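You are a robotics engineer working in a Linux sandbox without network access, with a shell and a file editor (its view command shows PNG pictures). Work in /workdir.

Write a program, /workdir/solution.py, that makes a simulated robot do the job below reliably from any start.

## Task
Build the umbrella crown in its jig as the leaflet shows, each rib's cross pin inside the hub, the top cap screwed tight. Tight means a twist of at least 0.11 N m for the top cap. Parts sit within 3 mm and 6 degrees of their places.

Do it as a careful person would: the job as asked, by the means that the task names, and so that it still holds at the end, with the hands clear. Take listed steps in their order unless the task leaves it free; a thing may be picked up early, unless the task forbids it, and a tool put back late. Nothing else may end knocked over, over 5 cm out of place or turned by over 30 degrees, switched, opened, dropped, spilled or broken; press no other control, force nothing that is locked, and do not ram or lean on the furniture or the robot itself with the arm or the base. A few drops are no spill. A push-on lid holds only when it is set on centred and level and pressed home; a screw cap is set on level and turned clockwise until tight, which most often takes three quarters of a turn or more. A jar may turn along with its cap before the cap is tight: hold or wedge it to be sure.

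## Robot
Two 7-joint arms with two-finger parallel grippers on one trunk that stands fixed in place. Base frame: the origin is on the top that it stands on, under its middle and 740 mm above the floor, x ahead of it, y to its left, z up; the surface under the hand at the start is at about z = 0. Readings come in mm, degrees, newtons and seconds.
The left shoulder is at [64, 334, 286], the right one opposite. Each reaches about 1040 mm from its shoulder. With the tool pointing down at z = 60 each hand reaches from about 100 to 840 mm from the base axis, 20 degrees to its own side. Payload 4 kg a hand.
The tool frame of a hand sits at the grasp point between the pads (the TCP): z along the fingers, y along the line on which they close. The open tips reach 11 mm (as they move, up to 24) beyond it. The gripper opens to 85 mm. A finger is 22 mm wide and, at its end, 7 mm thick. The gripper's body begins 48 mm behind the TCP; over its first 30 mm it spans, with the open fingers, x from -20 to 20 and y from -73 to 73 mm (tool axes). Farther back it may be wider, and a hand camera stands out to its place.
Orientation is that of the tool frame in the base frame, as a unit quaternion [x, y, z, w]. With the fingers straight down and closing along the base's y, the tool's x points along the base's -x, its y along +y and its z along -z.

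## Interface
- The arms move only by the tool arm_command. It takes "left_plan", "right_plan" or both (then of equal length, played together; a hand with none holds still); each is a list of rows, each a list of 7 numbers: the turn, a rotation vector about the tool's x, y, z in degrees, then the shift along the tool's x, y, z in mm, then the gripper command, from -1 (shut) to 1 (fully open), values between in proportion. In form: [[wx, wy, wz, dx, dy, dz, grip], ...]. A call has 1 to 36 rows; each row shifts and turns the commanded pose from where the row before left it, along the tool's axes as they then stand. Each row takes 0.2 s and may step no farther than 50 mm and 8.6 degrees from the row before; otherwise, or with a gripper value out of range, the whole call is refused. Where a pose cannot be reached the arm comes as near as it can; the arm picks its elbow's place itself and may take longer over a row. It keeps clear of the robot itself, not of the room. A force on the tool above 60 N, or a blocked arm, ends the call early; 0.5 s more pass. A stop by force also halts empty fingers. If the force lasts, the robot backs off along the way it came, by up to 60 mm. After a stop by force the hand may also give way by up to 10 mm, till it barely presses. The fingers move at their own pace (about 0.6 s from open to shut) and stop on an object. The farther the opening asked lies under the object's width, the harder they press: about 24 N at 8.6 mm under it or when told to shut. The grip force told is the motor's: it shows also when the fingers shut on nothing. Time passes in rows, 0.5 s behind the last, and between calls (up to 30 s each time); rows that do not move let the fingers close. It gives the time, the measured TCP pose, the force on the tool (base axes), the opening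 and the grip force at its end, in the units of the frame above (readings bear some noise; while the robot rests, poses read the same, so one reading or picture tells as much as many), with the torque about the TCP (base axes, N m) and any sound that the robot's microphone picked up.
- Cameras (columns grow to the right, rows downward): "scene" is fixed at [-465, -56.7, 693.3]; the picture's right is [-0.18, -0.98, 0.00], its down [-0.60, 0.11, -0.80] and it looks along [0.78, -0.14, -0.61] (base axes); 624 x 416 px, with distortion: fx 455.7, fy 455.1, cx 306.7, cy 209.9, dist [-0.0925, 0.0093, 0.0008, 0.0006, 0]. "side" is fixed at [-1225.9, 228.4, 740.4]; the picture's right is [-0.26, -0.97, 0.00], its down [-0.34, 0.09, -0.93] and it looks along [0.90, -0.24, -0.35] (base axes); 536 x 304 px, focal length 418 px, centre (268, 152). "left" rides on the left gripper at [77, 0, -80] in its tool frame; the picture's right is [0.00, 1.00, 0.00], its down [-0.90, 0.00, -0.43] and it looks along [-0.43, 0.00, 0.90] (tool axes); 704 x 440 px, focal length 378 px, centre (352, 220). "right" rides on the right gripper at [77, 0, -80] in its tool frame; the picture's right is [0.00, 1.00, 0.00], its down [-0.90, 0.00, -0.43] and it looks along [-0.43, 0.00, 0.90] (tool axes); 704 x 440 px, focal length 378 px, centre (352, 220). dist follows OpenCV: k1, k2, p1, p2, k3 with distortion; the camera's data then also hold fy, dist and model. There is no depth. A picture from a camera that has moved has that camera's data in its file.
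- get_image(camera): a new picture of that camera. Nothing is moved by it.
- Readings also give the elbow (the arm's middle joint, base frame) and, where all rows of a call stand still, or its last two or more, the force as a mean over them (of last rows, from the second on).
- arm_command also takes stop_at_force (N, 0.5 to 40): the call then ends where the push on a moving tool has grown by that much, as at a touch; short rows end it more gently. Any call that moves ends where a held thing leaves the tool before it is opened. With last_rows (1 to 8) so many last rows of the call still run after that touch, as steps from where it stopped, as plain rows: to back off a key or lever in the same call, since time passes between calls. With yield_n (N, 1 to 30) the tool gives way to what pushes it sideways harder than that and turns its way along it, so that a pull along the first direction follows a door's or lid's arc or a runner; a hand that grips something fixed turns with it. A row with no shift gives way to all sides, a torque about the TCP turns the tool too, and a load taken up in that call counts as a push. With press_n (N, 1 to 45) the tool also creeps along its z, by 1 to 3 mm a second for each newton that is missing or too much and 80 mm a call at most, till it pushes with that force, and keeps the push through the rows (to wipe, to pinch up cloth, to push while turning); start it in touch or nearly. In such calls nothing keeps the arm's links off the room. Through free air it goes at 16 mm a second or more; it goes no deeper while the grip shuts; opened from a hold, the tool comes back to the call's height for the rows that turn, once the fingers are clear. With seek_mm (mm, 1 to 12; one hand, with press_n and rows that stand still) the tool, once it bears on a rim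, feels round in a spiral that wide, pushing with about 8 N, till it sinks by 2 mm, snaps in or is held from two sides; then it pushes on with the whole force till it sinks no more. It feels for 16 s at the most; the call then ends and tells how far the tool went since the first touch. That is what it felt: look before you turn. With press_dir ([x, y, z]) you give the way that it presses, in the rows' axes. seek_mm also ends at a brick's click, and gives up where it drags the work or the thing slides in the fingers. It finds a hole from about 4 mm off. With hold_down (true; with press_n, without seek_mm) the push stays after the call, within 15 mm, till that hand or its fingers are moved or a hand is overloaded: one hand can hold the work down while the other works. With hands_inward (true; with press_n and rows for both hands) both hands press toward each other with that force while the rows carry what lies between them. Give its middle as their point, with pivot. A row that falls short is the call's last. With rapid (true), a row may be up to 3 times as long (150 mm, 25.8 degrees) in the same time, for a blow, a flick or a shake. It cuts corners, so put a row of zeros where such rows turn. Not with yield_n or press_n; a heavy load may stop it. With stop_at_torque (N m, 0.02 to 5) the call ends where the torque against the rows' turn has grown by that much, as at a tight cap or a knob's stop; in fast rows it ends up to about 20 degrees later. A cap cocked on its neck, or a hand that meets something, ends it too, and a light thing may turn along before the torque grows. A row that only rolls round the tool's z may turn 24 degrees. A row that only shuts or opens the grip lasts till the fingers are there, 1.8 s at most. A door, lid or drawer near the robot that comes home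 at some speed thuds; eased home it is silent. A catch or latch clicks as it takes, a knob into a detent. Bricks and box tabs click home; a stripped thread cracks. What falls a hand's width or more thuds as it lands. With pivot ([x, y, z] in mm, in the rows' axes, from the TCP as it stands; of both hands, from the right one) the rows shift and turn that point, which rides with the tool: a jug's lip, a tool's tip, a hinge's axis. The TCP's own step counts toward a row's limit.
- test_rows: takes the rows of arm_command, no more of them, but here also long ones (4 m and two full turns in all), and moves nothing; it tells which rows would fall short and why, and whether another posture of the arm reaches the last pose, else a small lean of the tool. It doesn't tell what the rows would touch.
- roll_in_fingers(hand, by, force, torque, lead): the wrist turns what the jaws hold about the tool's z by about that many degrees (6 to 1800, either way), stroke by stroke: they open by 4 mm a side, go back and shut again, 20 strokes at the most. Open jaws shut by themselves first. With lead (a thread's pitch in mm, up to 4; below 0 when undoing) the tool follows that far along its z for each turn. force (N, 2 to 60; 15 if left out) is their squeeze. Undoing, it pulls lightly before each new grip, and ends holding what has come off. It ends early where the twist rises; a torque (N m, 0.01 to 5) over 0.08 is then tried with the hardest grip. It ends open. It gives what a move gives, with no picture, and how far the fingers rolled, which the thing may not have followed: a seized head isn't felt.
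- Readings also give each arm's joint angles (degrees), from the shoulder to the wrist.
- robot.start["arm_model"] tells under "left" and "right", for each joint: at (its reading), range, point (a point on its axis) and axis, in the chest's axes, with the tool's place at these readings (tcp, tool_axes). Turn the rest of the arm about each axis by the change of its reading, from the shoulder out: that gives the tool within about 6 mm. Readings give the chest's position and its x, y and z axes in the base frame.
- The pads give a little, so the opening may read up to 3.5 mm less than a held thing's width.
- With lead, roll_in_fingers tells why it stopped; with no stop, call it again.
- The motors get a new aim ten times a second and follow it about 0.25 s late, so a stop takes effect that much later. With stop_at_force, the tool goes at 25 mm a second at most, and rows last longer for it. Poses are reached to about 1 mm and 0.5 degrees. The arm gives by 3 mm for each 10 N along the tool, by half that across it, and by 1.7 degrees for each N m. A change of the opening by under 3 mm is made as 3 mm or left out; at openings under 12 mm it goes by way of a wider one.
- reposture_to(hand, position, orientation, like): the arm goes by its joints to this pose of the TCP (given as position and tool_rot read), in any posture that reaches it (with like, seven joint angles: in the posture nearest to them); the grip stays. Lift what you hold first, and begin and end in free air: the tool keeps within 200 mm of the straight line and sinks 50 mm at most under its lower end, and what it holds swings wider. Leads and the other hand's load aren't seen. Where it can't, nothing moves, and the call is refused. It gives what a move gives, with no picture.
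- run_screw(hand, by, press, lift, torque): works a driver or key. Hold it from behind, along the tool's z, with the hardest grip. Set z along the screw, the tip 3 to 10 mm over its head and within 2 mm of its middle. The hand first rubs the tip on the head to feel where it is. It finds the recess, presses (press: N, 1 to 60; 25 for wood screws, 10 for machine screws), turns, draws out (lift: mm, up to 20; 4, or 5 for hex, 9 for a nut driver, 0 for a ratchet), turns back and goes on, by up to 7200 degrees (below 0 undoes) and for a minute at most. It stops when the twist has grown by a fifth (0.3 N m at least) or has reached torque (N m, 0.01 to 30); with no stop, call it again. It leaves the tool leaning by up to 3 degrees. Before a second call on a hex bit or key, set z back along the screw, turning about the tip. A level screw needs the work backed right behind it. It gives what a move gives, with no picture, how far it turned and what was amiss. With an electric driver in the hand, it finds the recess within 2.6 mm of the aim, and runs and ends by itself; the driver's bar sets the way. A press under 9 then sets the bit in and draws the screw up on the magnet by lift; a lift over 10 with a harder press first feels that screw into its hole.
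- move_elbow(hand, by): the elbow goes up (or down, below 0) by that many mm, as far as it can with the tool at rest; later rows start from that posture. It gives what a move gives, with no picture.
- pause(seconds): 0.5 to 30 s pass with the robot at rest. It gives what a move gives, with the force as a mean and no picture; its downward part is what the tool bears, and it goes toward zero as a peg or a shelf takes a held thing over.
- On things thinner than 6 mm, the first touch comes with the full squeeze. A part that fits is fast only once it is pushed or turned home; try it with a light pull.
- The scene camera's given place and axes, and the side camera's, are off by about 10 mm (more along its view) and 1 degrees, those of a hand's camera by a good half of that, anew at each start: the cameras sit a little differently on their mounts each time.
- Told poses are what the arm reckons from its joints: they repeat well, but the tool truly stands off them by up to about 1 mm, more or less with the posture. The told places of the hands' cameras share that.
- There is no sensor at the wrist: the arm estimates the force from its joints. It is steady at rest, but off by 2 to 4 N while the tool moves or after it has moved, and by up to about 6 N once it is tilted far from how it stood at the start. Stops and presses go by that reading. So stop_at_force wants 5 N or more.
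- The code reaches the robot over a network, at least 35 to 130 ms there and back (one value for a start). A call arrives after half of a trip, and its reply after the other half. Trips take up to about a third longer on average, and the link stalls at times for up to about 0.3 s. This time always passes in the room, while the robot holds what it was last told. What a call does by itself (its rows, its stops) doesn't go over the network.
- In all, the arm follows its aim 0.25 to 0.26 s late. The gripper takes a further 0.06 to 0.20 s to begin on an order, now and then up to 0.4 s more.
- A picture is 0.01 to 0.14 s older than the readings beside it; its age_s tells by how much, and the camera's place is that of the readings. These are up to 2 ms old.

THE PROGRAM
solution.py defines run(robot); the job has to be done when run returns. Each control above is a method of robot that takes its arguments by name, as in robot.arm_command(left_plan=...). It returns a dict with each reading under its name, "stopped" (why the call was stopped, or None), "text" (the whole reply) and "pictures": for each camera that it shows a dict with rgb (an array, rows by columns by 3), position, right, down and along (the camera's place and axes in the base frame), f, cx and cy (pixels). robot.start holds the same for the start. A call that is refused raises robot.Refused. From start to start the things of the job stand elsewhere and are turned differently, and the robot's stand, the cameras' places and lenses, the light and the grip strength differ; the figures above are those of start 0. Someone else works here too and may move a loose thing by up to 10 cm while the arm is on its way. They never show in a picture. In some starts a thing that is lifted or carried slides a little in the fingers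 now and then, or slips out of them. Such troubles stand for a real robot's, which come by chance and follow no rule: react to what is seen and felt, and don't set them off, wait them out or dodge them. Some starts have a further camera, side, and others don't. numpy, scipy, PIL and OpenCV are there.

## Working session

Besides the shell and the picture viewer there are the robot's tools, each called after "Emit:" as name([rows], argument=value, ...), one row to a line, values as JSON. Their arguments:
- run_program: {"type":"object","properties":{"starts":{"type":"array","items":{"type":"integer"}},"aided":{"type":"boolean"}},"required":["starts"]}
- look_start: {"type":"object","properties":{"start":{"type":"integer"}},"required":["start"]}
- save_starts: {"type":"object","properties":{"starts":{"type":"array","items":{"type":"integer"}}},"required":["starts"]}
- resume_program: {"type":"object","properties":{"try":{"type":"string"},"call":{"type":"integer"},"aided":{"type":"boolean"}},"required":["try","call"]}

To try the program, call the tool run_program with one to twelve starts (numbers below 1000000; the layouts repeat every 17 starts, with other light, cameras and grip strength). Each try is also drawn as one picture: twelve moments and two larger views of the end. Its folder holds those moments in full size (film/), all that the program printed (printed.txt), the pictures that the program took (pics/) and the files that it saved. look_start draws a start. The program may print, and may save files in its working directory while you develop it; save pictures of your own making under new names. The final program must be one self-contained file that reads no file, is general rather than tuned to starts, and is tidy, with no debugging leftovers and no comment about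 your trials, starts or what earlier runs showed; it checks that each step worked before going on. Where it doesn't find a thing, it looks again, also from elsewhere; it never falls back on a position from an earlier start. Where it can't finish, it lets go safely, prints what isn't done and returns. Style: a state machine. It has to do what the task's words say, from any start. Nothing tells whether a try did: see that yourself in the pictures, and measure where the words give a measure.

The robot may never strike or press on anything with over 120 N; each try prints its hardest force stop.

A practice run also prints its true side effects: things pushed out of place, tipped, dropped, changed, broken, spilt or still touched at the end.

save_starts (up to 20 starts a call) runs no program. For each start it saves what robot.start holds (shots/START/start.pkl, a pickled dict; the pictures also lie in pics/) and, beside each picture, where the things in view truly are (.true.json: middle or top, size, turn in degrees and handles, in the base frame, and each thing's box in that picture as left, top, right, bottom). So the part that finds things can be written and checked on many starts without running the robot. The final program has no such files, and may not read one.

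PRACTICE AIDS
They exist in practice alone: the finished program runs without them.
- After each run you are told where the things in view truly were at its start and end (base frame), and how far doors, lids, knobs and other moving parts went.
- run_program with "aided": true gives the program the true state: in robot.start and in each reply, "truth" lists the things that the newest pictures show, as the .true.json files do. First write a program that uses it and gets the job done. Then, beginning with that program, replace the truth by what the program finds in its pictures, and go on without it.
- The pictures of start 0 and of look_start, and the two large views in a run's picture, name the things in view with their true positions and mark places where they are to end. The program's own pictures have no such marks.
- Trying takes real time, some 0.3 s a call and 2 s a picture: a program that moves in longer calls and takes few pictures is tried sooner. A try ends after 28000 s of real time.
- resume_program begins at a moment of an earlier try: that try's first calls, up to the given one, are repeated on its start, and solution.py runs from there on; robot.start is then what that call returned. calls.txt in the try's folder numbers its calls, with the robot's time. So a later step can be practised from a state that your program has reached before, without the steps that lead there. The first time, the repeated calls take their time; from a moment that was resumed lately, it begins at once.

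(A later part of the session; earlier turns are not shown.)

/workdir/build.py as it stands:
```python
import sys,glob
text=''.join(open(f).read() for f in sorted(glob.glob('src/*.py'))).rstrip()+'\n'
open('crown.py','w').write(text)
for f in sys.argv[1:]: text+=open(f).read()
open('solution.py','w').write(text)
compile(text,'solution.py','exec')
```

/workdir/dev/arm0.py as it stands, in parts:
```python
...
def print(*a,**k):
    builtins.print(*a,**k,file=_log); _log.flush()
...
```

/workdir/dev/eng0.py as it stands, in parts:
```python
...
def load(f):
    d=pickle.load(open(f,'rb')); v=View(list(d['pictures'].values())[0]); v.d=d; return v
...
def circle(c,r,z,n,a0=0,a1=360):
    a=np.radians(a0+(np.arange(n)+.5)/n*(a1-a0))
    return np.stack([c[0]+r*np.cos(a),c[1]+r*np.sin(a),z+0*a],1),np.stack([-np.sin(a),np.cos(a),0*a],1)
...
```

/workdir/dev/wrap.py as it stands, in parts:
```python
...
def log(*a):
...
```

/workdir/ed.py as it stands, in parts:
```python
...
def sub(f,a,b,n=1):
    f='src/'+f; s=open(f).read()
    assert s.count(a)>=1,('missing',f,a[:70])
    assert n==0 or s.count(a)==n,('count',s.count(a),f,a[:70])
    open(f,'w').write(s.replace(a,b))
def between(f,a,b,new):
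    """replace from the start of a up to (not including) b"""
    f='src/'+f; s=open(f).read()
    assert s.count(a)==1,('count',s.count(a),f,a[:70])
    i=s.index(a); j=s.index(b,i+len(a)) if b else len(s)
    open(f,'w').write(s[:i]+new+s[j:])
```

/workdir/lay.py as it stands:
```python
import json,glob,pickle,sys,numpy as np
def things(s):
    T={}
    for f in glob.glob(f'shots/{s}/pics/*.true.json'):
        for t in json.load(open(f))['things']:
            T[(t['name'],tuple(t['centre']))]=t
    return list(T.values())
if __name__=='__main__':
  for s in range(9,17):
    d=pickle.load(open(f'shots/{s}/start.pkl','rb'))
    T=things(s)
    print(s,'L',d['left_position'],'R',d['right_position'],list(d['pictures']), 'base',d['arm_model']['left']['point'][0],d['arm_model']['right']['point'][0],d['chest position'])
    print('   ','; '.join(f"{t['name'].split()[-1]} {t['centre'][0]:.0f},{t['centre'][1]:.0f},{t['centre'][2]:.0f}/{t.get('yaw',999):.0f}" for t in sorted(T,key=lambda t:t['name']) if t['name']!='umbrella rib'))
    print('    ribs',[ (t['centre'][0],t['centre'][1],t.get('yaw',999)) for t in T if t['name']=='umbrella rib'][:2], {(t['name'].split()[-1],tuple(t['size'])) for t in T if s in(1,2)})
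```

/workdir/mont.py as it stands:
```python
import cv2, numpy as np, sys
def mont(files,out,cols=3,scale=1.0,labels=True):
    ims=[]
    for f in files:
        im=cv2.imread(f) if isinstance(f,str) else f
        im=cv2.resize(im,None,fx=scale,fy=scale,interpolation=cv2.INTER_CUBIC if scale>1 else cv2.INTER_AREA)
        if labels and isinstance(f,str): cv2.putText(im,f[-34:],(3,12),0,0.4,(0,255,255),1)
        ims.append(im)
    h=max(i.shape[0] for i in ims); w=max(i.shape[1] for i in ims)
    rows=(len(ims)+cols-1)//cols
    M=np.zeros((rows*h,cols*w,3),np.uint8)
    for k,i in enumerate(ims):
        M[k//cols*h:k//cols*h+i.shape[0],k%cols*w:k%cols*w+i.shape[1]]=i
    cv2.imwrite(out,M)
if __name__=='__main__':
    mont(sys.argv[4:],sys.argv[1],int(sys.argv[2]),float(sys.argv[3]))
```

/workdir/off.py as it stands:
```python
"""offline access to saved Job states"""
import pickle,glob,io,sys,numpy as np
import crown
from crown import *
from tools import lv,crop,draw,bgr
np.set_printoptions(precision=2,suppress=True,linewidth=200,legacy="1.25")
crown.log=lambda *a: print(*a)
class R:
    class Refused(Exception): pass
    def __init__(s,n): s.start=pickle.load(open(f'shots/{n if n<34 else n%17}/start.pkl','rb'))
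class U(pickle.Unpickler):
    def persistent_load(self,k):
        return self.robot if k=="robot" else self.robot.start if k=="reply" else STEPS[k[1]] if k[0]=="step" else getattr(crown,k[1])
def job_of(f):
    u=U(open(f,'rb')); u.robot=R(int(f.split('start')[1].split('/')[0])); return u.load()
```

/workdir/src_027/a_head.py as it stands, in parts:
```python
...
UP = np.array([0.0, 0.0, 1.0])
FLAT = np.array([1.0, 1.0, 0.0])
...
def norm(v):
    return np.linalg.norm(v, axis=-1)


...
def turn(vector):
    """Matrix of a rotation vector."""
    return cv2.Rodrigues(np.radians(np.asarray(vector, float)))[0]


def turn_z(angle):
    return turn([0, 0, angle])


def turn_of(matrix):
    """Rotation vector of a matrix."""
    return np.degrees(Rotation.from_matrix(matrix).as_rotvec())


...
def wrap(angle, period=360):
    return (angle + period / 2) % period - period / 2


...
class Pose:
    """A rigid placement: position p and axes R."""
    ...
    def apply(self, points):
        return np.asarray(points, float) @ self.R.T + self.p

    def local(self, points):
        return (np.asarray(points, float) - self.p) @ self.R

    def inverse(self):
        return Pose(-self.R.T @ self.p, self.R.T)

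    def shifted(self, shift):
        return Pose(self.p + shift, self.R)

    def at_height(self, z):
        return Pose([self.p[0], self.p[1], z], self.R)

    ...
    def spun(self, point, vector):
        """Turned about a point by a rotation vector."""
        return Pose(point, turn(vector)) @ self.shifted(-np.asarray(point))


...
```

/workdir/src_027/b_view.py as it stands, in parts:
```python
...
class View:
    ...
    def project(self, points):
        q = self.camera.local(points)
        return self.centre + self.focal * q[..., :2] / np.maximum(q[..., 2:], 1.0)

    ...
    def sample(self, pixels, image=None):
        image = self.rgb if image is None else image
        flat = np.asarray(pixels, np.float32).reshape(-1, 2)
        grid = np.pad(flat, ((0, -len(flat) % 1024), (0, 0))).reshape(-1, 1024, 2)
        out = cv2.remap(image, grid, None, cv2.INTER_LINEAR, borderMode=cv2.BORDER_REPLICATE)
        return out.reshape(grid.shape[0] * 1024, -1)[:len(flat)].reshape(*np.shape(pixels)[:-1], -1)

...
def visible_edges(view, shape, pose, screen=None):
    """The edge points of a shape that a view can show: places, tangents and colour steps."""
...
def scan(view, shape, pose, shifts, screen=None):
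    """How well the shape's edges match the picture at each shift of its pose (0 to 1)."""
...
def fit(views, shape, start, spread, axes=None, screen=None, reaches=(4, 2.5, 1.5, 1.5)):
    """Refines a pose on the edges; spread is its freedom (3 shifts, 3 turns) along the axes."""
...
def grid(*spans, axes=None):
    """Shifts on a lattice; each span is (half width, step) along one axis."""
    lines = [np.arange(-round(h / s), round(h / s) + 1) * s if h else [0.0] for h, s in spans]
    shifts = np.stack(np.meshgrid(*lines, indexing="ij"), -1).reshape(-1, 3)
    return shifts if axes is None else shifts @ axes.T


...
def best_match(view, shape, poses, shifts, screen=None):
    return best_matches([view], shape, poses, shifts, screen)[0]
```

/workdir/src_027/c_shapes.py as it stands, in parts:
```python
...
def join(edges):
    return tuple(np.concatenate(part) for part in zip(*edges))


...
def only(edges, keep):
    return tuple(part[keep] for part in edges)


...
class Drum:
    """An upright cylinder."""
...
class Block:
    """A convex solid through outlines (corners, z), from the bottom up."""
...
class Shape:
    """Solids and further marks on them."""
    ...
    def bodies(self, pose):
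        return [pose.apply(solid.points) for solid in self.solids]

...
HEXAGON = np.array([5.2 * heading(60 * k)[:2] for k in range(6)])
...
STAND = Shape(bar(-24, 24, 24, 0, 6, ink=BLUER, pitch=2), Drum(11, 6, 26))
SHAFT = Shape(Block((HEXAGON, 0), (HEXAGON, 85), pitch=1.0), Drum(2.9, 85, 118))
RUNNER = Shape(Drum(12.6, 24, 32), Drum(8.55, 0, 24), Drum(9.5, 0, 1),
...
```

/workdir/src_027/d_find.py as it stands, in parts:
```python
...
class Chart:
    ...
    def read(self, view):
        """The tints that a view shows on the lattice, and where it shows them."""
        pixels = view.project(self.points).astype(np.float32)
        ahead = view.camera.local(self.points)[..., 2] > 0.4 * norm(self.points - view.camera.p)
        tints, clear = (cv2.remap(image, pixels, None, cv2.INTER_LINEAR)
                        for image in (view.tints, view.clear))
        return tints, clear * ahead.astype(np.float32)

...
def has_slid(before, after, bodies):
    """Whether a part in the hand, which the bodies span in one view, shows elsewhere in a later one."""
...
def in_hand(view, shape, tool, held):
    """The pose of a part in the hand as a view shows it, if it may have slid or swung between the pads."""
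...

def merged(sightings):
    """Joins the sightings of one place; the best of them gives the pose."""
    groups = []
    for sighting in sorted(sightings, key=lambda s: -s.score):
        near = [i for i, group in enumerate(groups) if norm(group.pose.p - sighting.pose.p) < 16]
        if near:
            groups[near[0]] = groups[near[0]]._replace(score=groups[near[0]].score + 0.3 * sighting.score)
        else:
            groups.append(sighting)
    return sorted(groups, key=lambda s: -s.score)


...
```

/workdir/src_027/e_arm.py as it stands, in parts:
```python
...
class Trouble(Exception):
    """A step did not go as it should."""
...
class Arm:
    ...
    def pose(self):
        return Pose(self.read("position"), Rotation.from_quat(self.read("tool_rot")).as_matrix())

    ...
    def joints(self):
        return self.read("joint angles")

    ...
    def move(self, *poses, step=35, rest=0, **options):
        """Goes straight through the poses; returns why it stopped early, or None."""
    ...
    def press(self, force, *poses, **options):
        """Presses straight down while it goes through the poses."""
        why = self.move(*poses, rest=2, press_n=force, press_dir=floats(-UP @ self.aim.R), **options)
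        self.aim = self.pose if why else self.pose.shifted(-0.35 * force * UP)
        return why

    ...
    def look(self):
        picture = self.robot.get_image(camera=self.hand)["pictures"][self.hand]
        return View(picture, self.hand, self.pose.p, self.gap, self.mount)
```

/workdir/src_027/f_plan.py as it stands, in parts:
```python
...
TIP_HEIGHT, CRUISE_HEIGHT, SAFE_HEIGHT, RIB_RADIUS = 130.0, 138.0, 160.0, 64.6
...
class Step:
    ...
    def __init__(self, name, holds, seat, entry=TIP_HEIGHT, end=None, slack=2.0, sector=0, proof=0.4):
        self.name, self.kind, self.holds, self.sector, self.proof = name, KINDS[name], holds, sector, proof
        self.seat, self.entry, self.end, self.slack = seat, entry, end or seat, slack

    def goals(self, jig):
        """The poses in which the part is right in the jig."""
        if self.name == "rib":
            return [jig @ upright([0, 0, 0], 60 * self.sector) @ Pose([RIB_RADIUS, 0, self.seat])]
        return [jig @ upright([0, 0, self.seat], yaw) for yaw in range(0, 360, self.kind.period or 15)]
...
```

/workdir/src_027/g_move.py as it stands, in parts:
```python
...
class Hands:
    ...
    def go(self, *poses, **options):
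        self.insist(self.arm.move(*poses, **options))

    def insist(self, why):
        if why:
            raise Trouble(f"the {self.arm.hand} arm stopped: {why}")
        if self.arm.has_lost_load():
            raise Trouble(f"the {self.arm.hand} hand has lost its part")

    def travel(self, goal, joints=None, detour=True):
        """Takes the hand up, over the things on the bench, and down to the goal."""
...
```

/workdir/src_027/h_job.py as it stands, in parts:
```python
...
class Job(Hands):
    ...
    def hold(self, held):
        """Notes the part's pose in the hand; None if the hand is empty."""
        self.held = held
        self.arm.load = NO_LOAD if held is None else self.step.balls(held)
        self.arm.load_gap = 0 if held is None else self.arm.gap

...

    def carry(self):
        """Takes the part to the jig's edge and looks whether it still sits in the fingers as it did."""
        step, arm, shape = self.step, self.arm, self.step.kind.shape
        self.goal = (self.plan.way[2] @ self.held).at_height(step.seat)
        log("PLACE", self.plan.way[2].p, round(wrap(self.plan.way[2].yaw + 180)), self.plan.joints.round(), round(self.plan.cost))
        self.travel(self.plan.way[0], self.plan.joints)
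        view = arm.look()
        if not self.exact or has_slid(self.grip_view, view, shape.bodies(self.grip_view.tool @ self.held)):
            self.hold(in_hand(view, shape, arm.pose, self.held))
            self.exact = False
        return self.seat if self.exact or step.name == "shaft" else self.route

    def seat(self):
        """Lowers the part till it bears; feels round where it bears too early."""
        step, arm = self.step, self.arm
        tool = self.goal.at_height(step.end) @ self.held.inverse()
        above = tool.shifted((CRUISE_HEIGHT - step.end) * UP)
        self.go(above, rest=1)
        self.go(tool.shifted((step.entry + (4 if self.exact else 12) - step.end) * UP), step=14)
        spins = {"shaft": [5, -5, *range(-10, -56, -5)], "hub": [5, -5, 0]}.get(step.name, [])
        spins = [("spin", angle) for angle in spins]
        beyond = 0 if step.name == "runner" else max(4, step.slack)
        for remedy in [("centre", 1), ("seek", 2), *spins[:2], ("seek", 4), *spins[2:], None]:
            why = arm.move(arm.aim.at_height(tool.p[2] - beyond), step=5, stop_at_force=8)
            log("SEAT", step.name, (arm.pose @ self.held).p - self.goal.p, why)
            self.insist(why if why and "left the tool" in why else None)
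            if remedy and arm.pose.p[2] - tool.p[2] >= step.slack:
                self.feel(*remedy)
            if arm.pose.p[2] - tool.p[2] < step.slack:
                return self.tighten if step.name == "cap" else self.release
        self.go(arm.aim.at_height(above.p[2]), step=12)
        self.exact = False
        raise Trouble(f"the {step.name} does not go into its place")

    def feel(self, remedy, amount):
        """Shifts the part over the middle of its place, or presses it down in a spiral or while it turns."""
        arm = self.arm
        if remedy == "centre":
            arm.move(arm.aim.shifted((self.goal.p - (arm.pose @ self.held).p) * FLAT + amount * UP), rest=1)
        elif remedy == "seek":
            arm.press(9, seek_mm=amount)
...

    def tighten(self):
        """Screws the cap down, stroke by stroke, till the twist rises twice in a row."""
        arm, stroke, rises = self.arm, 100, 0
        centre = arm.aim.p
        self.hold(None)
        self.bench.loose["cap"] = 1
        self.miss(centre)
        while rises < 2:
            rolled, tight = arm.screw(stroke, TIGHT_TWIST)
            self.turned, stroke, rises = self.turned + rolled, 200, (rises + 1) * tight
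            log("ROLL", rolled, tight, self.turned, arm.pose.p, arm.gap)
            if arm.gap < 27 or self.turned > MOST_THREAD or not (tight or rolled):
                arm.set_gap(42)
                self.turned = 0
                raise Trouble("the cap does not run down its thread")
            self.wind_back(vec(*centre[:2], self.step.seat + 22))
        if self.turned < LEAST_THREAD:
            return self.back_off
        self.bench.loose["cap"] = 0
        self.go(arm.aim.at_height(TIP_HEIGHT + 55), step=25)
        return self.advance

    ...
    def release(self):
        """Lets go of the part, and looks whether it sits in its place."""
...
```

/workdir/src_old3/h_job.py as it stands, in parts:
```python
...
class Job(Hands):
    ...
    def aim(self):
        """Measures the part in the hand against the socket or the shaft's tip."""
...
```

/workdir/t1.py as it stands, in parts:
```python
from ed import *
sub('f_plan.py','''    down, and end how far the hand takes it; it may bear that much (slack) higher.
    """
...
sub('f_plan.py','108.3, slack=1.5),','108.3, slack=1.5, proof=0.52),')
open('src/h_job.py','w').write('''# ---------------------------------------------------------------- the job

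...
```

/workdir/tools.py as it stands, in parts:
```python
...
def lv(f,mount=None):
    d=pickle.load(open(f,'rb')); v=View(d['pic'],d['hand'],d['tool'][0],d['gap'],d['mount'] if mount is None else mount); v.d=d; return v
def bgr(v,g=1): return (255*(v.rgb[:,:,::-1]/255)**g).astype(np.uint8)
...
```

```bash
cd /workdir && cat tools.py | head -60; cat > t7.py <<'EOF'
from off import *
import glob,re,os
rng=np.random.default_rng(0)
def foot_fit(view, shape, tool, held):
    expected, axes = tool @ held, turn_z(tool.yaw)
    poses = [expected.spun(expected.p, angle * axes[:, 1]) for angle in np.arange(-12, 12.1, 0.5)]
    start = best_match(view, shape, poses, grid((14, 0.4), (0, 1), (0, 1), axes=axes))
    return fit([view], shape, start, [1, 1, 0, 0, 1, 0], axes)
for d in sorted(glob.glob('runs/02[67]_start*')):
    L=open(d+'/log.txt').read().split('\n')
    i=[k for k,l in enumerate(L) if l.startswith('   > carry')][0]
    call=int(L[i].split()[-1])
    v=[l for l in L[i:] if l.startswith('   [v')][0][4:8]
    j=job_of(f'{d}/s{call:04d}_carry.pkl')
    view=lv(f'{d}/{v}.pkl'); 
    if isinstance(view,tuple): view=view[0]
    tool=Pose(*pickle.load(open(f'{d}/{v}.pkl','rb'))['tool'])
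    true=tool@j.held
    out=[]
    for k in range(3):
        ax=turn_z(tool.yaw)
        wrong=true.spun(true.p,rng.uniform(-6,6)*ax[:,1]).shifted(ax[:,0]*rng.uniform(-8,8))
        f=foot_fit(view,SHAFT,tool,tool.inverse()@wrong)
        e=ax.T@(f.pose.p-true.p); a=turn_of(ax.T@f.pose.R@true.R.T@ax)[1]
        out.append(f'{e[0]:5.1f} {e[1]:5.1f} a{a:5.1f} s{f.support:.2f}')
    print(d[5:],round(tool.tilt),' | '.join(out))
EOF
python3 t7.py
```

```text
import pickle,glob,sys,importlib,cv2,numpy as np
from crown import *
from mont import mont
np.set_printoptions(precision=2,suppress=True,linewidth=180)
def lv(f,mount=None):
    d=pickle.load(open(f,'rb')); v=View(d['pic'],d['hand'],d['tool'][0],d['gap'],d['mount'] if mount is None else mount); v.d=d; return v
def bgr(v,g=1): return (255*(v.rgb[:,:,::-1]/255)**g).astype(np.uint8)
def lastrun(s): return sorted(glob.glob(f'runs/*_start{s}'))[-1]
def lo(f,mount,gap=85):
    """old-format pickle"""
    p=list(pickle.load(open(f,'rb'))['pictures'].values())[0]
    return View(p,'left',gap,mount)
def crop(v,X,half=70,s=3,g=0.7,marks=()):
    u=v.project(np.array(X,float)); M=np.array([[s,0,-s*(u[0]-half)],[0,s,-s*(u[1]-half)]],float)
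    im=cv2.warpAffine(bgr(v,g),M,(int(2*half*s),int(2*half*s)),flags=cv2.INTER_CUBIC)
    for P,col in marks:
        for q in (v.project(P) if P.shape[-1]==3 else P): cv2.circle(im,tuple((16*(M@[*q,1])).astype(int)),12,col,-1,cv2.LINE_AA,4)
    return im
def draw(v,shape,pose,half=60,s=3,g=0.7,screen=None,at=None):
    P=pose.apply(visible_edges(v,shape,pose,screen)[0])
    return crop(v,P.mean(0) if at is None else at,half,s,g,[(P,(0,255,0))])
def pfit(views,make,q0,starts,free,names,reaches=(4,3,2,1.5,1.5),spread=(3,3,0,0,0,0),own=False):
    """fit shape params q (make(q)->shape with constant point count via fixed sampling is not needed: uses nearest-edge re-association)"""
    from scipy.optimize import least_squares
    from scipy.spatial import cKDTree
    q=np.array(q0,float); poses=list(starts)
    for reach in reaches:
        sh=make(q)
        poses=[fit([v],sh,p,spread,reaches=(reach,reach)).pose for v,p in zip(views,poses)]
        ms=[match_edges(v,sh,p,reach) for v,p in zip(views,poses)]
        def res(x):
            qq=q.copy(); qq[free]+=x[:len(free)]; s2=make(qq); out=[]
            for i,((v,pts,found,across,w),p) in enumerate(zip(ms,poses)):
                P,T,_=s2.outline(p.local(v.camera.p)); j=cKDTree(P).query(pts)[1]
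                Q=P[j]+T[j]*((pts-P[j])*T[j]).sum(1)[:,None]
                d=x[len(free)+2*i:len(free)+2*i+2]
                out.append(((v.project(p.apply(Q)+[*d,0])-found)*across).sum(1)*np.sqrt(w))
            return np.concatenate(out+[0.3*x])
        r=least_squares(res,np.zeros(len(free)+2*len(views)),loss='cauchy',f_scale=max(.35,reach/4),diff_step=None,x_scale=1,max_nfev=8,jac=lambda x:np.stack([(res(x+0.02*e)-res(x-0.02*e))/0.04 for e in np.eye(len(x))],1))
        q[free]+=r.x[:len(free)]
    sh=make(q); fits=[fit([v],sh,p,spread) for v,p in zip(views,poses)]
    print(dict(zip(names,q.round(2).tolist())),[(f.pose.p.round(1).tolist(),round(f.support,2)) for f in fits])
    return sh,[f.pose for f in fits]
def rect(v,pose,hx,hy,s=16,g=0.8,tick=2):
    """rectified view of plane z=0 of pose; x right, y up"""
    xs=np.arange(-hx,hx,1/s); ys=np.arange(hy,-hy,-1/s)
    P=pose.apply(np.stack([*np.meshgrid(xs,ys),np.zeros((len(ys),len(xs)))],-1))
    im=cv2.remap(bgr(v,g),v.project(P).astype(np.float32),None,cv2.INTER_CUBIC)
    for x in np.arange(-(hx//tick)*tick,hx,tick):
        for y in np.arange(-(hy//tick)*tick,hy,tick):
            big=x%10==0 and y%10==0
            cv2.circle(im,(int((x+hx)*s),int((hy-y)*s)),2 if big else 1,(0,0,255) if big else (255,0,0),-1)
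    return im
import lay
def survey_sets():
    cals=pickle.load(open('v/cals.pkl','rb'))
    for r in sorted(glob.glob('runs/009*')+glob.glob('runs/010*'),key=lambda r:int(r.split('start')[1])%17):
        s=int(r.split('start')[1]); V=[lv(f) for f in sorted(glob.glob(r+'/v*.pkl'))]
        for v in V: v.set_mount(cals[r,v.hand][0])
        T=pickle.load(open('v/truth.pkl','rb'))[s%17]
026_start0 0  -5.9  -0.2 a  0.6 s0.58 |  -6.3  -0.2 a  0.1 s0.50 |  -0.4  -0.2 a -5.7 s0.77
026_start1 0  -0.2  -0.1 a  0.9 s0.84 |  -0.1  -0.1 a -0.5 s0.82 |  -0.1  -0.1 a -0.5 s0.82
026_start2 0  -0.7  -0.0 a -1.2 s0.77 |  -0.7  -0.0 a -1.2 s0.77 |  -0.7  -0.0 a -1.1 s0.77
026_start5 0  -4.3  -0.4 a  9.5 s0.52 |  -1.6  -0.4 a -1.2 s0.66 |  -5.1  -0.4 a 11.0 s0.48
026_start7 0  -0.7  -0.2 a  6.9 s0.42 |  -0.5  -0.3 a  2.2 s0.61 |  -0.7  -0.2 a  7.4 s0.42
026_start8 0  -0.1  -0.1 a -1.0 s0.72 |  -0.1  -0.1 a -1.0 s0.72 |  -0.2  -0.1 a -1.0 s0.71
027_start343 24  -0.8  -0.5 a -4.4 s0.74 |  -0.7  -0.4 a -5.4 s0.74 |  -0.7  -0.5 a -4.6 s0.75
027_start344 0  -1.0   0.1 a -1.1 s0.74 |  -1.0   0.1 a -1.1 s0.75 |  -1.0   0.1 a -1.4 s0.72
027_start346 12  -1.0  -0.0 a -4.5 s0.77 |  -1.1  -0.0 a -3.4 s0.79 |  -1.1  -0.0 a -3.4 s0.79
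027_start349 0  -0.7   0.0 a  4.9 s0.89 |  -0.4   0.0 a -2.0 s0.79 |  -1.3   0.0 a  6.1 s0.84
027_start350 12  -0.4  -0.2 a -3.6 s0.71 |  -0.4  -0.2 a -3.6 s0.70 |  -0.4  -0.2 a -3.6 s0.71
027_start351 0  -0.1  -0.3 a -1.9 s0.91 |  -0.2  -0.3 a -0.7 s0.90 |  -0.1  -0.3 a -1.9 s0.91
027_start352 0  -0.3  -0.2 a -2.5 s0.85 |  -0.3  -0.2 a -2.5 s0.85 |  -0.3  -0.2 a -2.5 s0.85
027_start353 0  -5.5   0.1 a 12.5 s0.37 |  -4.7   0.1 a 12.2 s0.38 |  -4.6   0.1 a 11.6 s0.38
027_start354 0  -0.5  -0.2 a -1.3 s0.65 |  -0.5  -0.2 a -1.3 s0.65 |  -0.5  -0.2 a -1.3 s0.65
027_start355 0  -5.3  -0.2 a 10.6 s0.52 |  -3.0  -0.3 a  0.7 s0.60 |  -6.2  -0.2 a 12.0 s0.49
027_start356 0  -0.2  -0.2 a -2.7 s0.74 |  -0.3  -0.2 a -2.6 s0.76 |  -0.3  -0.2 a -2.6 s0.76
```

```bash
cd /workdir && cat mont.py | head -20; cat > t8.py <<'EOF'
from off import *
import glob,re,os
ims=[]
for d in ['runs/026_start0','runs/026_start5','runs/027_start353','runs/027_start355','runs/027_start346','runs/027_start351']:
    L=open(d+'/log.txt').read().split('\n')
    i=[k for k,l in enumerate(L) if l.startswith('   > carry')][0]
    call=int(L[i].split()[-1])
    v=[l for l in L[i:] if l.startswith('   [v')][0][4:8]
    j=job_of(f'{d}/s{call:04d}_carry.pkl')
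    view=lv(f'{d}/{v}.pkl'); 
    tool=Pose(*view.d['tool']); true=tool@j.held
    im=bgr(view,0.8)[150:440,300:404]
    im=cv2.resize(im,None,fx=2.5,fy=2.5,interpolation=cv2.INTER_CUBIC)
    P=true.apply(visible_edges(view,SHAFT,true)[0])
    for q in view.project(P)[::2]: cv2.circle(im,(int((q[0]-300+.5)*2.5),int((q[1]-150+.5)*2.5)),1,(0,255,0),-1)
    ims.append(im)
cv2.imwrite('v/a.png',np.hstack(ims))
EOF
python3 t8.py
```

```text
import cv2, numpy as np, sys
def mont(files,out,cols=3,scale=1.0,labels=True):
    ims=[]
    for f in files:
        im=cv2.imread(f) if isinstance(f,str) else f
        im=cv2.resize(im,None,fx=scale,fy=scale,interpolation=cv2.INTER_CUBIC if scale>1 else cv2.INTER_AREA)
        if labels and isinstance(f,str): cv2.putText(im,f[-34:],(3,12),0,0.4,(0,255,255),1)
        ims.append(im)
    h=max(i.shape[0] for i in ims); w=max(i.shape[1] for i in ims)
    rows=(len(ims)+cols-1)//cols
    M=np.zeros((rows*h,cols*w,3),np.uint8)
    for k,i in enumerate(ims):
        M[k//cols*h:k//cols*h+i.shape[0],k%cols*w:k%cols*w+i.shape[1]]=i
    cv2.imwrite(out,M)
if __name__=='__main__':
    mont(sys.argv[4:],sys.argv[1],int(sys.argv[2]),float(sys.argv[3]))
```

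View /workdir/v/a.png

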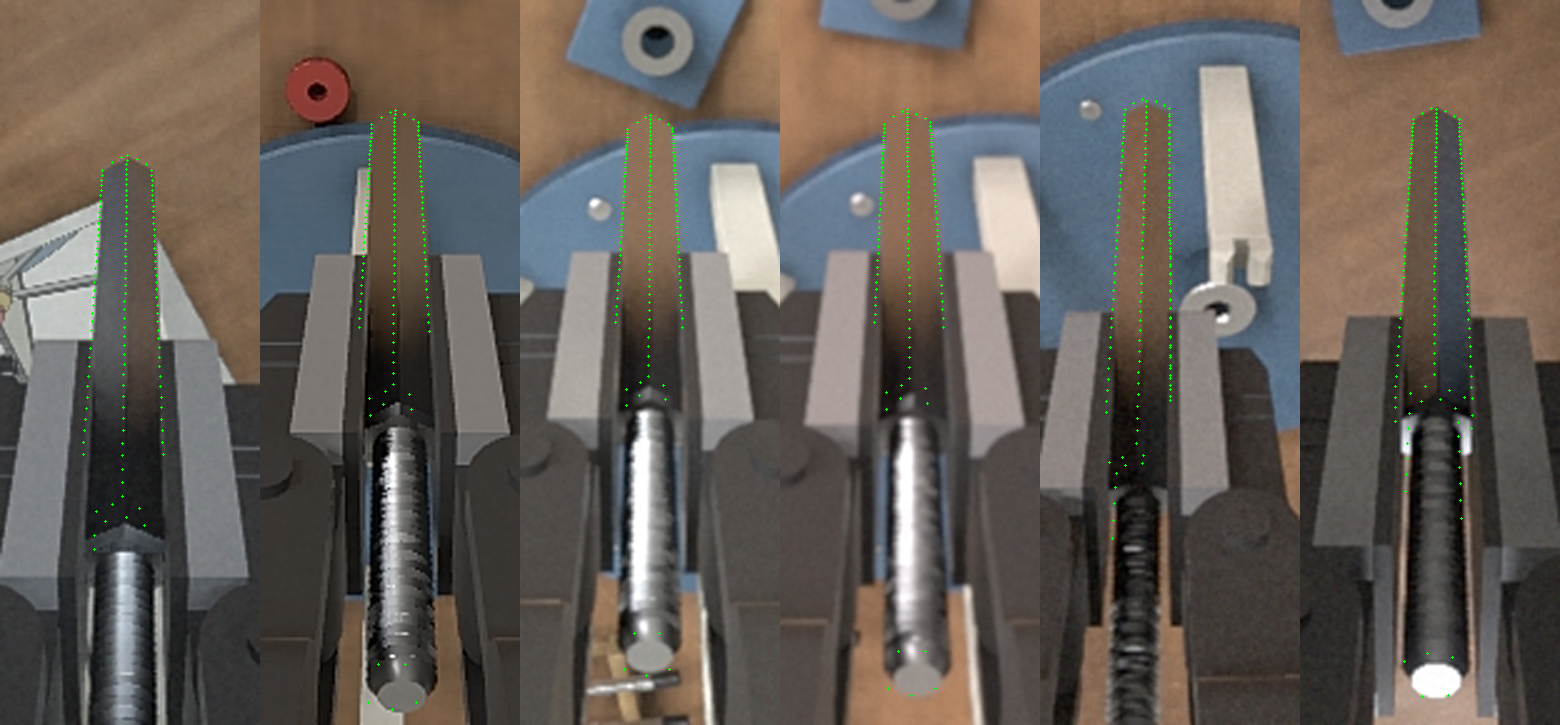

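```bash
cd /workdir && python3 - <<'EOF'
import pickle,numpy as np,json,glob
np.set_printoptions(precision=0,suppress=True,linewidth=200)
T=pickle.load(open('v/truth.pkl','rb'))
print(type(T), list(T.keys())[:20] if isinstance(T,dict) else len(T))
t=T[11]; print(t if not isinstance(t,dict) else {k:v for k,v in t.items()})
EOF
cat lay.py | head -40; grep -n "washer" runs/027_start351/log.txt | head -20 | cut -c1-250
```

```text
<class 'dict'> [0, 1, 2, 3, 4, 5, 6, 7, 8, 9, 10, 11, 12, 13, 14, 15, 16]
[{'name': 'umbrella shaft', 'centre': [284.0, 324.0, 65.0], 'size': [10.0, 9.0, 118.0], 'yaw': -111.0, 'tilt': 0, 'foot_top_z': [6.0, 124.0], 'box': [111, 22, 175, 37]}, {'name': 'black runner', 'centre': [180.0, 267.0, 16.0], 'size': [26.0, 26.0, 32.0], 'yaw': -141.0, 'tilt': 0, 'foot_top_z': [0.0, 32.0]}, {'name': 'buffer spring', 'centre': [162.0, 462.0, 10.0], 'size': [15.0, 15.0, 20.0], 'yaw': -23.0, 'tilt': 0, 'foot_top_z': [0.0, 20.0]}, {'name': 'slotted hub', 'centre': [238.0, 18.0, 10.0], 'size': [36.0, 36.0, 21.0], 'yaw': 33.0, 'tilt': 0, 'foot_top_z': [0.0, 21.0]}, {'name': 'brass lock plate', 'centre': [347.0, 251.0, 5.0], 'size': [34.0, 34.0, 9.0], 'yaw': -30.0, 'tilt': 0, 'foot_top_z': [0.0, 9.0], 'box': [109, 76, 142, 108]}, {'name': 'red washer', 'centre': [112.0, 202.0, 3.0], 'size': [22.0, 22.0, 6.0], 'yaw': -53.0, 'tilt': 0, 'foot_top_z': [0.0, 6.0]}, {'name': 'umbrella rib', 'centre': [207.0, -66.0, 15.0], 'size': [113.0, 7.0, 6.0], 'yaw': -26.0, 'tilt': 0, 'foot_top_z': [11.0, 18.0]}, {'name': 'umbrella rib', 'centre': [193.0, -93.0, 15.0], 'size': [113.0, 7.0, 6.0], 'yaw': -28.0, 'tilt': 0, 'foot_top_z': [11.0, 18.0]}, {'name': 'umbrella rib', 'centre': [180.0, -119.0, 15.0], 'size': [113.0, 7.0, 6.0], 'yaw': -27.0, 'tilt': 0, 'foot_top_z': [11.0, 18.0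]}, {'name': 'umbrella rib', 'centre': [166.0, -146.0, 15.0], 'size': [113.0, 7.0, 6.0], 'yaw': -25.0, 'tilt': 0, 'foot_top_z': [11.0, 18.0]}, {'name': 'umbrella rib', 'centre': [153.0, -173.0, 15.0], 'size': [113.0, 7.0, 6.0], 'yaw': -27.0, 'tilt': 0, 'foot_top_z': [11.0, 18.0]}, {'name': 'umbrella rib', 'centre': [139.0, -200.0, 15.0], 'size': [113.0, 7.0, 6.0], 'yaw': -28.0, 'tilt': 0, 'foot_top_z': [11.0, 18.0]}, {'name': 'top cap', 'centre': [370.0, 472.0, 9.0], 'size': [28.0, 28.0, 18.0], 'yaw': 161.0, 'tilt': 0, 'foot_top_z': [0.0, 18.0], 'box': [307, 102, 332, 129]}, {'name': 'crown leaflet', 'centre': [520.0, 128.0, 133.0], 'size': [420.0, 193.0, 265.0], 'yaw': -91.0, 'tilt': 0, 'foot_top_z': [0.0, 265.0], 'box': [0, 157, 232, 419]}, {'name': 'shaft stand', 'centre': [284.0, 324.0, 13.0], 'size': [48.0, 48.0, 26.0], 'yaw': -111.0, 'tilt': 0, 'foot_top_z': [0.0, 26.0], 'box': [152, 0, 206, 63]}, {'name': 'rib rest', 'centre': [170.0, -131.0, 6.0], 'size': [184.0, 72.0, 12.0], 'yaw': -117.0, 'tilt': 0, 'foot_top_z': [0.0, 12.0]}]
import json,glob,pickle,sys,numpy as np
def things(s):
    T={}
    for f in glob.glob(f'shots/{s}/pics/*.true.json'):
        for t in json.load(open(f))['things']:
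            T[(t['name'],tuple(t['centre']))]=t
    return list(T.values())
if __name__=='__main__':
  for s in range(9,17):
    d=pickle.load(open(f'shots/{s}/start.pkl','rb'))
    T=things(s)
    print(s,'L',d['left_position'],'R',d['right_position'],list(d['pictures']), 'base',d['arm_model']['left']['point'][0],d['arm_model']['right']['point'][0],d['chest position'])
    print('   ','; '.join(f"{t['name'].split()[-1]} {t['centre'][0]:.0f},{t['centre'][1]:.0f},{t['centre'][2]:.0f}/{t.get('yaw',999):.0f}" for t in sorted(T,key=lambda t:t['name']) if t['name']!='umbrella rib'))
    print('    ribs',[ (t['centre'][0],t['centre'][1],t.get('yaw',999)) for t in T if t['name']=='umbrella rib'][:2], {(t['name'].split()[-1],tuple(t['size'])) for t in T if s in(1,2)})
42:SEEN (array([425.05, 125.35,   0.  ]), 0.0) {'stand': [([284.0, 324.0], 0.86)], 'shaft': [([284.0, 324.0], 0.86)], 'runner': [([180.0, 268.0], 0.89)], 'spring': [([161.0, 462.0], 1.77), ([122.0, -129.0], 0.06)], 'hub': [([238.0, 19.0], 0.67)], 'ri
590:STEP washer 0
605:TROUBLE there is no room to grip the washer
609:STEP washer 0
625:STEP washer 0
656:TROUBLE there is no room to grip the washer
660:STEP washer 0
679:STEP washer 0
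693:STEP washer 0
710:TROUBLE there is no room to grip the washer
714:STEP washer 0
733:STEP washer 0
751:TROUBLE there is no room to grip the washer
755:STEP washer 0
774:STEP washer 0
813:TROUBLE the fingers missed the washer
817:STEP washer 0
836:STEP washer 0
854:TROUBLE there is no room to grip the washer
858:STEP washer 0
```

```bash
cd /workdir && cat > e1.py <<'EOF'
from ed import *
sub('c_shapes.py','SHAFT = Shape(Block((HEXAGON, 0), (HEXAGON, 85), pitch=1.0), Drum(2.9, 85, 118))','SHAFT = Shape(Block((HEXAGON, 0), (HEXAGON, 88), pitch=1.0), Drum(2.9, 88, 118))')
sub('d_find.py','''def merged(sightings):''','''def swung(view, tool, held):
    """The shaft's pose in the hand if it has swung between the pads, by where a view shows its foot."""
    expected = tool @ held
    poses = [expected.spun(tool.apply(12 * UP), angle * tool.R[:, 1]) for angle in np.arange(-12, 12.1, 0.25)]
    found = best_match(view, SHAFT, poses, np.zeros((1, 3)), lambda points, eye: norm(points - expected.p) > 99)
    return tool.inverse() @ found


def merged(sightings):''')
EOF
python3 e1.py; python3 build.py; cat > t7.py <<'EOF'
from off import *
import glob,re,os
rng=np.random.default_rng(0)
class Foot(Shape):
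    def outline(s,eye):
        e=SHAFT.outline(eye); return only(e,e[0][:,2]<LEN)
def foot_fit(view, tool, held):
    expected = tool @ held
    poses = [expected.spun(tool.apply(12 * UP), angle * tool.R[:, 1]) for angle in np.arange(-12, 12.1, 0.25)]
    return best_match(view, Foot(), poses, np.zeros((1, 3)))
for d in sorted(glob.glob('runs/02[67]_start*')):
    L=open(d+'/log.txt').read().split('\n')
    i=[k for k,l in enumerate(L) if l.startswith('   > carry')][0]
    call=int(L[i].split()[-1])
    v=[l for l in L[i:] if l.startswith('   [v')][0][4:8]
    j=job_of(f'{d}/s{call:04d}_carry.pkl')
    view=lv(f'{d}/{v}.pkl'); 
    tool=Pose(*view.d['tool'])
    true=tool@j.held
    out=[]
    ax=turn_z(tool.yaw)
    for LEN in (2,5,10,20):
        wrong=true.shifted(ax[:,0]*rng.uniform(-4,4))
        f=foot_fit(view,tool,tool.inverse()@wrong)
        e=ax.T@(f.p-true.p)
        out.append(f'{e[0]:5.1f}')
    f=fit([view],SHAFT,true,[2,1.5,2,0,4,0],tool.R)
    bg=view.sample(view.project(true.p-ax[:,0]*10)[None])[0]
    print(d[5:],round(tool.tilt),' '.join(out),'blue' if bg[2]>bg[0] else '', (tool.R.T@(f.pose.p-true.p)).round(1),round(f.support,2))
EOF
python3 t7.py
```

```text
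026_start0 0  -1.2  -1.2 -15.2 -14.7  [-0.2  0.3 -0.9] 0.86
026_start1 0  -0.7  -0.9  -0.8  -0.7  [-0.4  0.1  0.5] 0.82
026_start2 0  -1.3  -1.4  -1.3  -1.4  [-0.6  0.1 -0.5] 0.76
026_start5 0  -3.9  -3.4  -3.6 -10.9  [ 0.   0.4 -0.6] 0.67
026_start7 0  -1.3  -1.0  -1.3  -0.9  [ 0.4  0.4 -2. ] 0.64
026_start8 0  -0.6  -0.8  -1.2  -1.4  [ 0.3  0.2 -1.2] 0.82
027_start343 24  -1.4  -1.6  -1.8  -1.5  [-0.4  0.6 -1.5] 0.85
027_start344 0  -1.4  -1.7  -1.7  -1.5 blue [-1.6 -0.1  1.7] 0.77
027_start346 12  -1.9  -1.9  -1.8  -2.2  [-1.5  0.1  1.1] 0.78
027_start349 0  -0.8  -1.1  -1.4  -0.8  [ 0.8  0.  -3.1] 0.92
027_start350 12  -0.8  -1.1  -0.9  -1.0  [ 0.1  0.2 -1.7] 0.75
027_start351 0  -0.5  -0.7  -0.6  -0.9  [-0.4  0.3  0.4] 0.91
027_start352 0  -0.7  -1.2  -1.3  -1.1  [-0.2  0.3 -0.5] 0.82
027_start353 0   0.1  -9.3  -7.4  -8.6  [-0.1  0.   0.9] 0.59
027_start354 0  -0.7 -11.2 -11.2  -9.7  [-0.9  0.2  0.8] 0.64
027_start355 0 -10.1 -10.1  -7.5  -7.4  [-0.9  0.2  0.9] 0.64
027_start356 0  -0.6  -0.9  -0.8  -1.3  [ 0.2  0.3 -1.2] 0.78
```

```bash
cd /workdir && cat > e1.py <<'EOF'
from ed import *
sub('c_shapes.py','SHAFT = Shape(Block((HEXAGON, 0), (HEXAGON, 88), pitch=1.0), Drum(2.9, 88, 118))','SHAFT = Shape(Block((0.7 * HEXAGON, 0), (HEXAGON, 1.8), (HEXAGON, 88), pitch=1.0), Drum(2.9, 88, 118))')
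between('d_find.py','def swung(view, tool, held):','def merged(sightings):','''def swung(view, tool, held):
    """The shaft's pose in the hand if it has swung between the pads, by where a view shows its foot."""
    poses = [(tool @ held).spun(tool.apply(12 * UP), angle * tool.R[:, 1]) for angle in np.arange(-12, 12.1, 0.25)]
    scores = [scan(view, SHAFT, pose, np.zeros((1, 3)), lambda points, _: pose.local(points)[:, 2] > 5)
              for pose in poses]
    log("SWUNG", np.argmax(scores) / 4 - 12, np.max(scores))
    return tool.inverse() @ poses[np.argmax(scores)]


''')
between('h_job.py','    def carry(self):','    def tighten(self):','''    def carry(self):
        """Takes the part to the jig's edge and looks whether it still sits in the fingers as it did."""
        step, arm, shape = self.step, self.arm, self.step.kind.shape
        self.goal = (self.plan.way[2] @ self.held).at_height(step.seat)
        log("PLACE", self.plan.way[2].p, round(wrap(self.plan.way[2].yaw + 180)), self.plan.joints.round(), round(self.plan.cost))
        self.travel(self.plan.way[0], self.plan.joints)
        if step.name != "shaft":
            view = arm.look()
            if has_slid(self.grip_view, view, shape.bodies(self.grip_view.tool @ self.held)):
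                self.hold(in_hand(view, shape, arm.pose, self.held))
                self.exact = False
                return self.route
        return self.seat

    def over_seat(self, z):
        """The tool's pose with the part's foot at a height over its place."""
        return self.goal.at_height(z) @ self.held.inverse()

    def is_down(self):
        """Whether the hand has the part as far down as it has to go, by the arm's readings."""
        foot = (self.arm.pose @ self.held).p
        return foot[2] - self.step.end < self.step.slack and norm((foot - self.goal.p)[:2]) < 6

    def seat(self):
        """Lowers the part till it bears; feels round where it bears too early."""
        step, arm = self.step, self.arm
        self.go(self.over_seat(CRUISE_HEIGHT), rest=1)
        self.go(self.over_seat(step.entry + (4 if self.exact else 12)), step=14)
        for remedy in [*step.remedies, None]:
            why = arm.move(arm.aim.at_height(self.over_seat(step.end - step.beyond).p[2]), step=5, stop_at_force=8)
            log("SEAT", step.name, (arm.pose @ self.held).p - self.goal.p, why)
            self.insist(why if why and "left the tool" in why else None)
            if remedy and not self.is_down():
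                self.feel(*remedy)
            if self.is_down():
                return self.tighten if step.name == "cap" else self.release
            if norm(((arm.pose @ self.held).p - self.goal.p)[:2]) > 6:
                break
        self.go(arm.aim.at_height(self.over_seat(CRUISE_HEIGHT).p[2]), step=12)
        self.exact = False
        raise Trouble(f"the {step.name} does not go into its place")

    def feel(self, remedy, amount):
        """Brings a part that bears too early over the middle of its place, or presses it in a spiral or a turn."""
        step, arm = self.step, self.arm
        foot = (arm.pose @ self.held).p
        if remedy == "centre":
            arm.move(arm.aim.shifted((self.goal.p - foot) * FLAT + amount * UP), rest=1)
        elif remedy == "sight":
            self.hold(arm.pose.inverse() @ (arm.pose @ self.held).at_height(step.entry))
            self.go(self.over_seat(step.entry + amount), step=14, rest=2)
            self.hold(swung(arm.look(), arm.pose, self.held))
            self.go(self.over_seat(step.entry + amount), self.over_seat(step.entry + 4), step=14)
        elif remedy == "seek":
            arm.press(9, seek_mm=amount)
        else:
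            part = arm.aim @ self.held
            arm.press(6, arm.aim.spun(part.p, wrap(self.goal.yaw + amount - part.yaw, 120) * UP))
        log("FEEL", remedy, amount, (arm.pose @ self.held).p - self.goal.p, arm.reply["stopped"])
        self.insist(None)

''')
sub('f_plan.py','''        self.seat, self.entry, self.end, self.slack = seat, entry, end or seat, slack
''','''        self.seat, self.entry, self.end, self.slack = seat, entry, end or seat, slack
        self.beyond = 0 if name == "runner" else max(4, slack)
        spins = [("spin", angle) for angle in {"shaft": (5, -5, *range(-10, -56, -5)), "hub": (5, -5, 0)}.get(name, ())]
        self.remedies = [("centre", 1), *[("sight", 45)] * (name == "shaft"), ("seek", 2), *spins[:2],
                         ("seek", 4), *spins[2:]]
''')
EOF
python3 e1.py; python3 build.py dev/wrap.py; cat mkres.py; cat dev/exp.py | head -30; ls runs/027_start346/*.pkl | head -20
```

```text
"""mkres.py RUN STATEFILE [experiment.py]: builds solution.py that resumes from a saved state"""
import sys,os,base64,zlib,subprocess
f=sys.argv[1]; call,state=os.path.basename(f)[1:-4].split('_',1)
open('v/blob.py','w').write(f'\n_CALL={int(call)}\n_STATE="{state}"\n_BLOB="{base64.b64encode(zlib.compress(open(f,"rb").read())).decode()}"\n')
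subprocess.run(['python3','build.py','dev/wrap.py','v/blob.py']+sys.argv[2:]); print(os.path.dirname(f),int(call))

def _test(robot):
    import re
    job = Job(robot)
    R, L = job.arms
    for arm in job.arms:
        job.arm = arm; arm.move(arm.aim.at_height(400)); job.park(arm)
    out = []
    def probe(arm, centre, phi, z, yaw, lean, far=210):
        p = Pose(centre * FLAT + far * heading(phi) + z * UP, tool_down(yaw, lean))
        spin = turn_of(arm.aim.R.T @ p.R)
        rows = [floats([*spin, 0, 0, 0, 0]), floats([0, 0, 0, *p.R.T @ (p.p - arm.aim.p), 0])]
        rows += [floats([0, 0, 0, *p.R.T @ (-5 * heading(phi)), 0])] * 34
        try: r = robot.test_rows(**{arm.hand + "_plan": rows})["text"]
        except robot.Refused as e: r = "REFUSED " + str(e)
        m = re.search(r"\(row (\d+): (.*?); short by ([\d.]+)", r)
        d = far - 5 * (int(m[1]) - 2) + float(m[3]) if m else None
        log("PROBE", arm.hand, centre[:2].round(), phi, z, wrap(yaw - phi), lean, d, m[1] + " " + m[2] if m else r[:60])
        out.append((arm.hand, centre, phi, z, yaw, lean, d, r))
    job.arm = R
    for yaw0 in (-120,):
        job.travel(Pose([300, 60, 300], tool_down(yaw0)))
        for phi in (-90, -50):
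            for rel in (0, -90, 180):
                for z in (30, 100, 170, 230, 290, 350):
                    probe(R, L.shoulder, phi, z, phi + rel, 0)
    for phi in (0, 60):
        for rel in (0, -90, 180):
            for z in (30, 130, 230, 330):
                probe(R, vec(0, 0, 0), phi, z, phi + rel, 0)
runs/027_start346/s0000_survey.pkl
runs/027_start346/s0039_approach.pkl
runs/027_start346/s0039_choose.pkl
runs/027_start346/s0042_descend.pkl
runs/027_start346/s0044_grasp.pkl
runs/027_start346/s0049_carry.pkl
runs/027_start346/s0049_route.pkl
runs/027_start346/s0053_seat.pkl
runs/027_start346/s0065_release.pkl
runs/027_start346/s0068_recover.pkl
runs/027_start346/s0069_choose.pkl
runs/027_start346/s0069_search.pkl
runs/027_start346/s0081_approach.pkl
runs/027_start346/s0081_choose.pkl
runs/027_start346/s0099_descend.pkl
runs/027_start346/s0100_grasp.pkl
runs/027_start346/s0105_hand_over.pkl
runs/027_start346/s0105_route.pkl
runs/027_start346/s0116_carry.pkl
runs/027_start346/s0116_route.pkl
```

```bash
cd /workdir && cat > dev/exp2.py <<'EOF'

def experiment(job, robot):
    job.carry()
    true, arm = job.held, job.arm
    for dx, pitch, dz in [(4, 0, 0), (0, 5, 0), (-5, 0, 4), (0, -7, -3), (2, 2, -5), (2.5, 0, 0)]:
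        job.hold(true.spun(12 * UP, [0, pitch, 0]).shifted([dx, 0, dz]))
        log("TEST", dx, pitch, dz, job.held.p - true.p)
        try:
            job.seat()
        except Trouble as t:
            log("TROUBLE", t)
        log("RESULT", job.held.p - true.p, (arm.pose @ true).p - job.goal.p)
        job.go(arm.aim.shifted(30 * UP), step=8)
        job.hold(true)
        job.go(job.over_seat(CRUISE_HEIGHT))
    job.seat(); job.release()
EOF
python3 mkres.py runs/027_start346/s0049_carry.pkl dev/exp2.py
```

```text
runs/027_start346 49
```

Emit:
resume_program(try="runs/027_start346", call=49)

```text
start 346: the program ran to its end; ended at 225 s after 58 calls; force stops 0; side effects: cr shaft is still touched; picture: runs/028_start346/film.png
truly, at the start (base frame, mm): umbrella shaft middle [293.0, 407.0, 65.0], turned -125.0 degrees; black runner middle [414.0, 378.0, 16.0], turned -159.0 degrees; buffer spring middle [354.0, 339.0, 10.0], turned 27.0 degrees; slotted hub middle [418.0, 524.0, 10.0], turned -55.0 degrees; brass lock plate middle [524.0, 449.0, 5.0], turned -114.0 degrees; red washer middle [203.0, 354.0, 3.0], turned -109.0 degrees; umbrella rib middle [218.0, 20.0, 15.0], turned -14.0 degrees; umbrella rib middle [210.0, -9.0, 15.0], turned -16.0 degrees; umbrella rib middle [202.0, -38.0, 15.0], turned -15.0 degrees; umbrella rib middle [194.0, -67.0, 15.0], turned -14.0 degrees; umbrella rib middle [186.0, -96.0, 15.0], turned -15.0 degrees; umbrella rib middle [178.0, -125.0, 15.0], turned -16.0 degrees; top cap middle [394.0, 457.0, 9.0], turned -12.0 degrees; crown leaflet middle [612.0, 135.0, 133.0], turned -85.0 degrees; shaft stand middle [293.0, 407.0, 13.0], turned -125.0 degrees; rib rest middle [194.0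, -52.0, 6.0], turned -105.0 degrees
truly, at the end (base frame, mm): umbrella shaft middle [331.0, 153.0, 114.0], turned -150.0 degrees; black runner middle [414.0, 378.0, 16.0], turned -159.0 degrees; buffer spring middle [354.0, 339.0, 10.0], turned 27.0 degrees; slotted hub middle [418.0, 524.0, 10.0], turned -55.0 degrees; brass lock plate middle [524.0, 449.0, 5.0], turned -114.0 degrees; red washer middle [203.0, 354.0, 3.0], turned -109.0 degrees; umbrella rib middle [218.0, 20.0, 15.0], turned -14.0 degrees; umbrella rib middle [210.0, -9.0, 15.0], turned -16.0 degrees; umbrella rib middle [202.0, -38.0, 15.0], turned -15.0 degrees; umbrella rib middle [194.0, -67.0, 15.0], turned -14.0 degrees; umbrella rib middle [186.0, -96.0, 15.0], turned -15.0 degrees; umbrella rib middle [178.0, -125.0, 15.0], turned -16.0 degrees; top cap middle [394.0, 457.0, 9.0], turned -12.0 degrees; crown leaflet middle [612.0, 135.0, 133.0], turned -85.0 degrees; rib rest middle [194.0, -52.0, 6.0], turned -105.0 degrees; shaft stand middle [293.0, 407.0, 13.0], turned -125.0 degrees
truly, parts that move: white tip turns from 0 (shut) to 90 (open) degrees: -5 at the start, -5 to -5 on the way, -5 at the end
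EXC ^^^^^^^^^^^^^^^^^^^^^^^^^^^^
  File "solution.py", line 1580, in insist
    raise Trouble(f"the {self.arm.hand} arm stopped: {why}")
<run_path>.Trouble: the left arm stopped: it fell short of its aim
```

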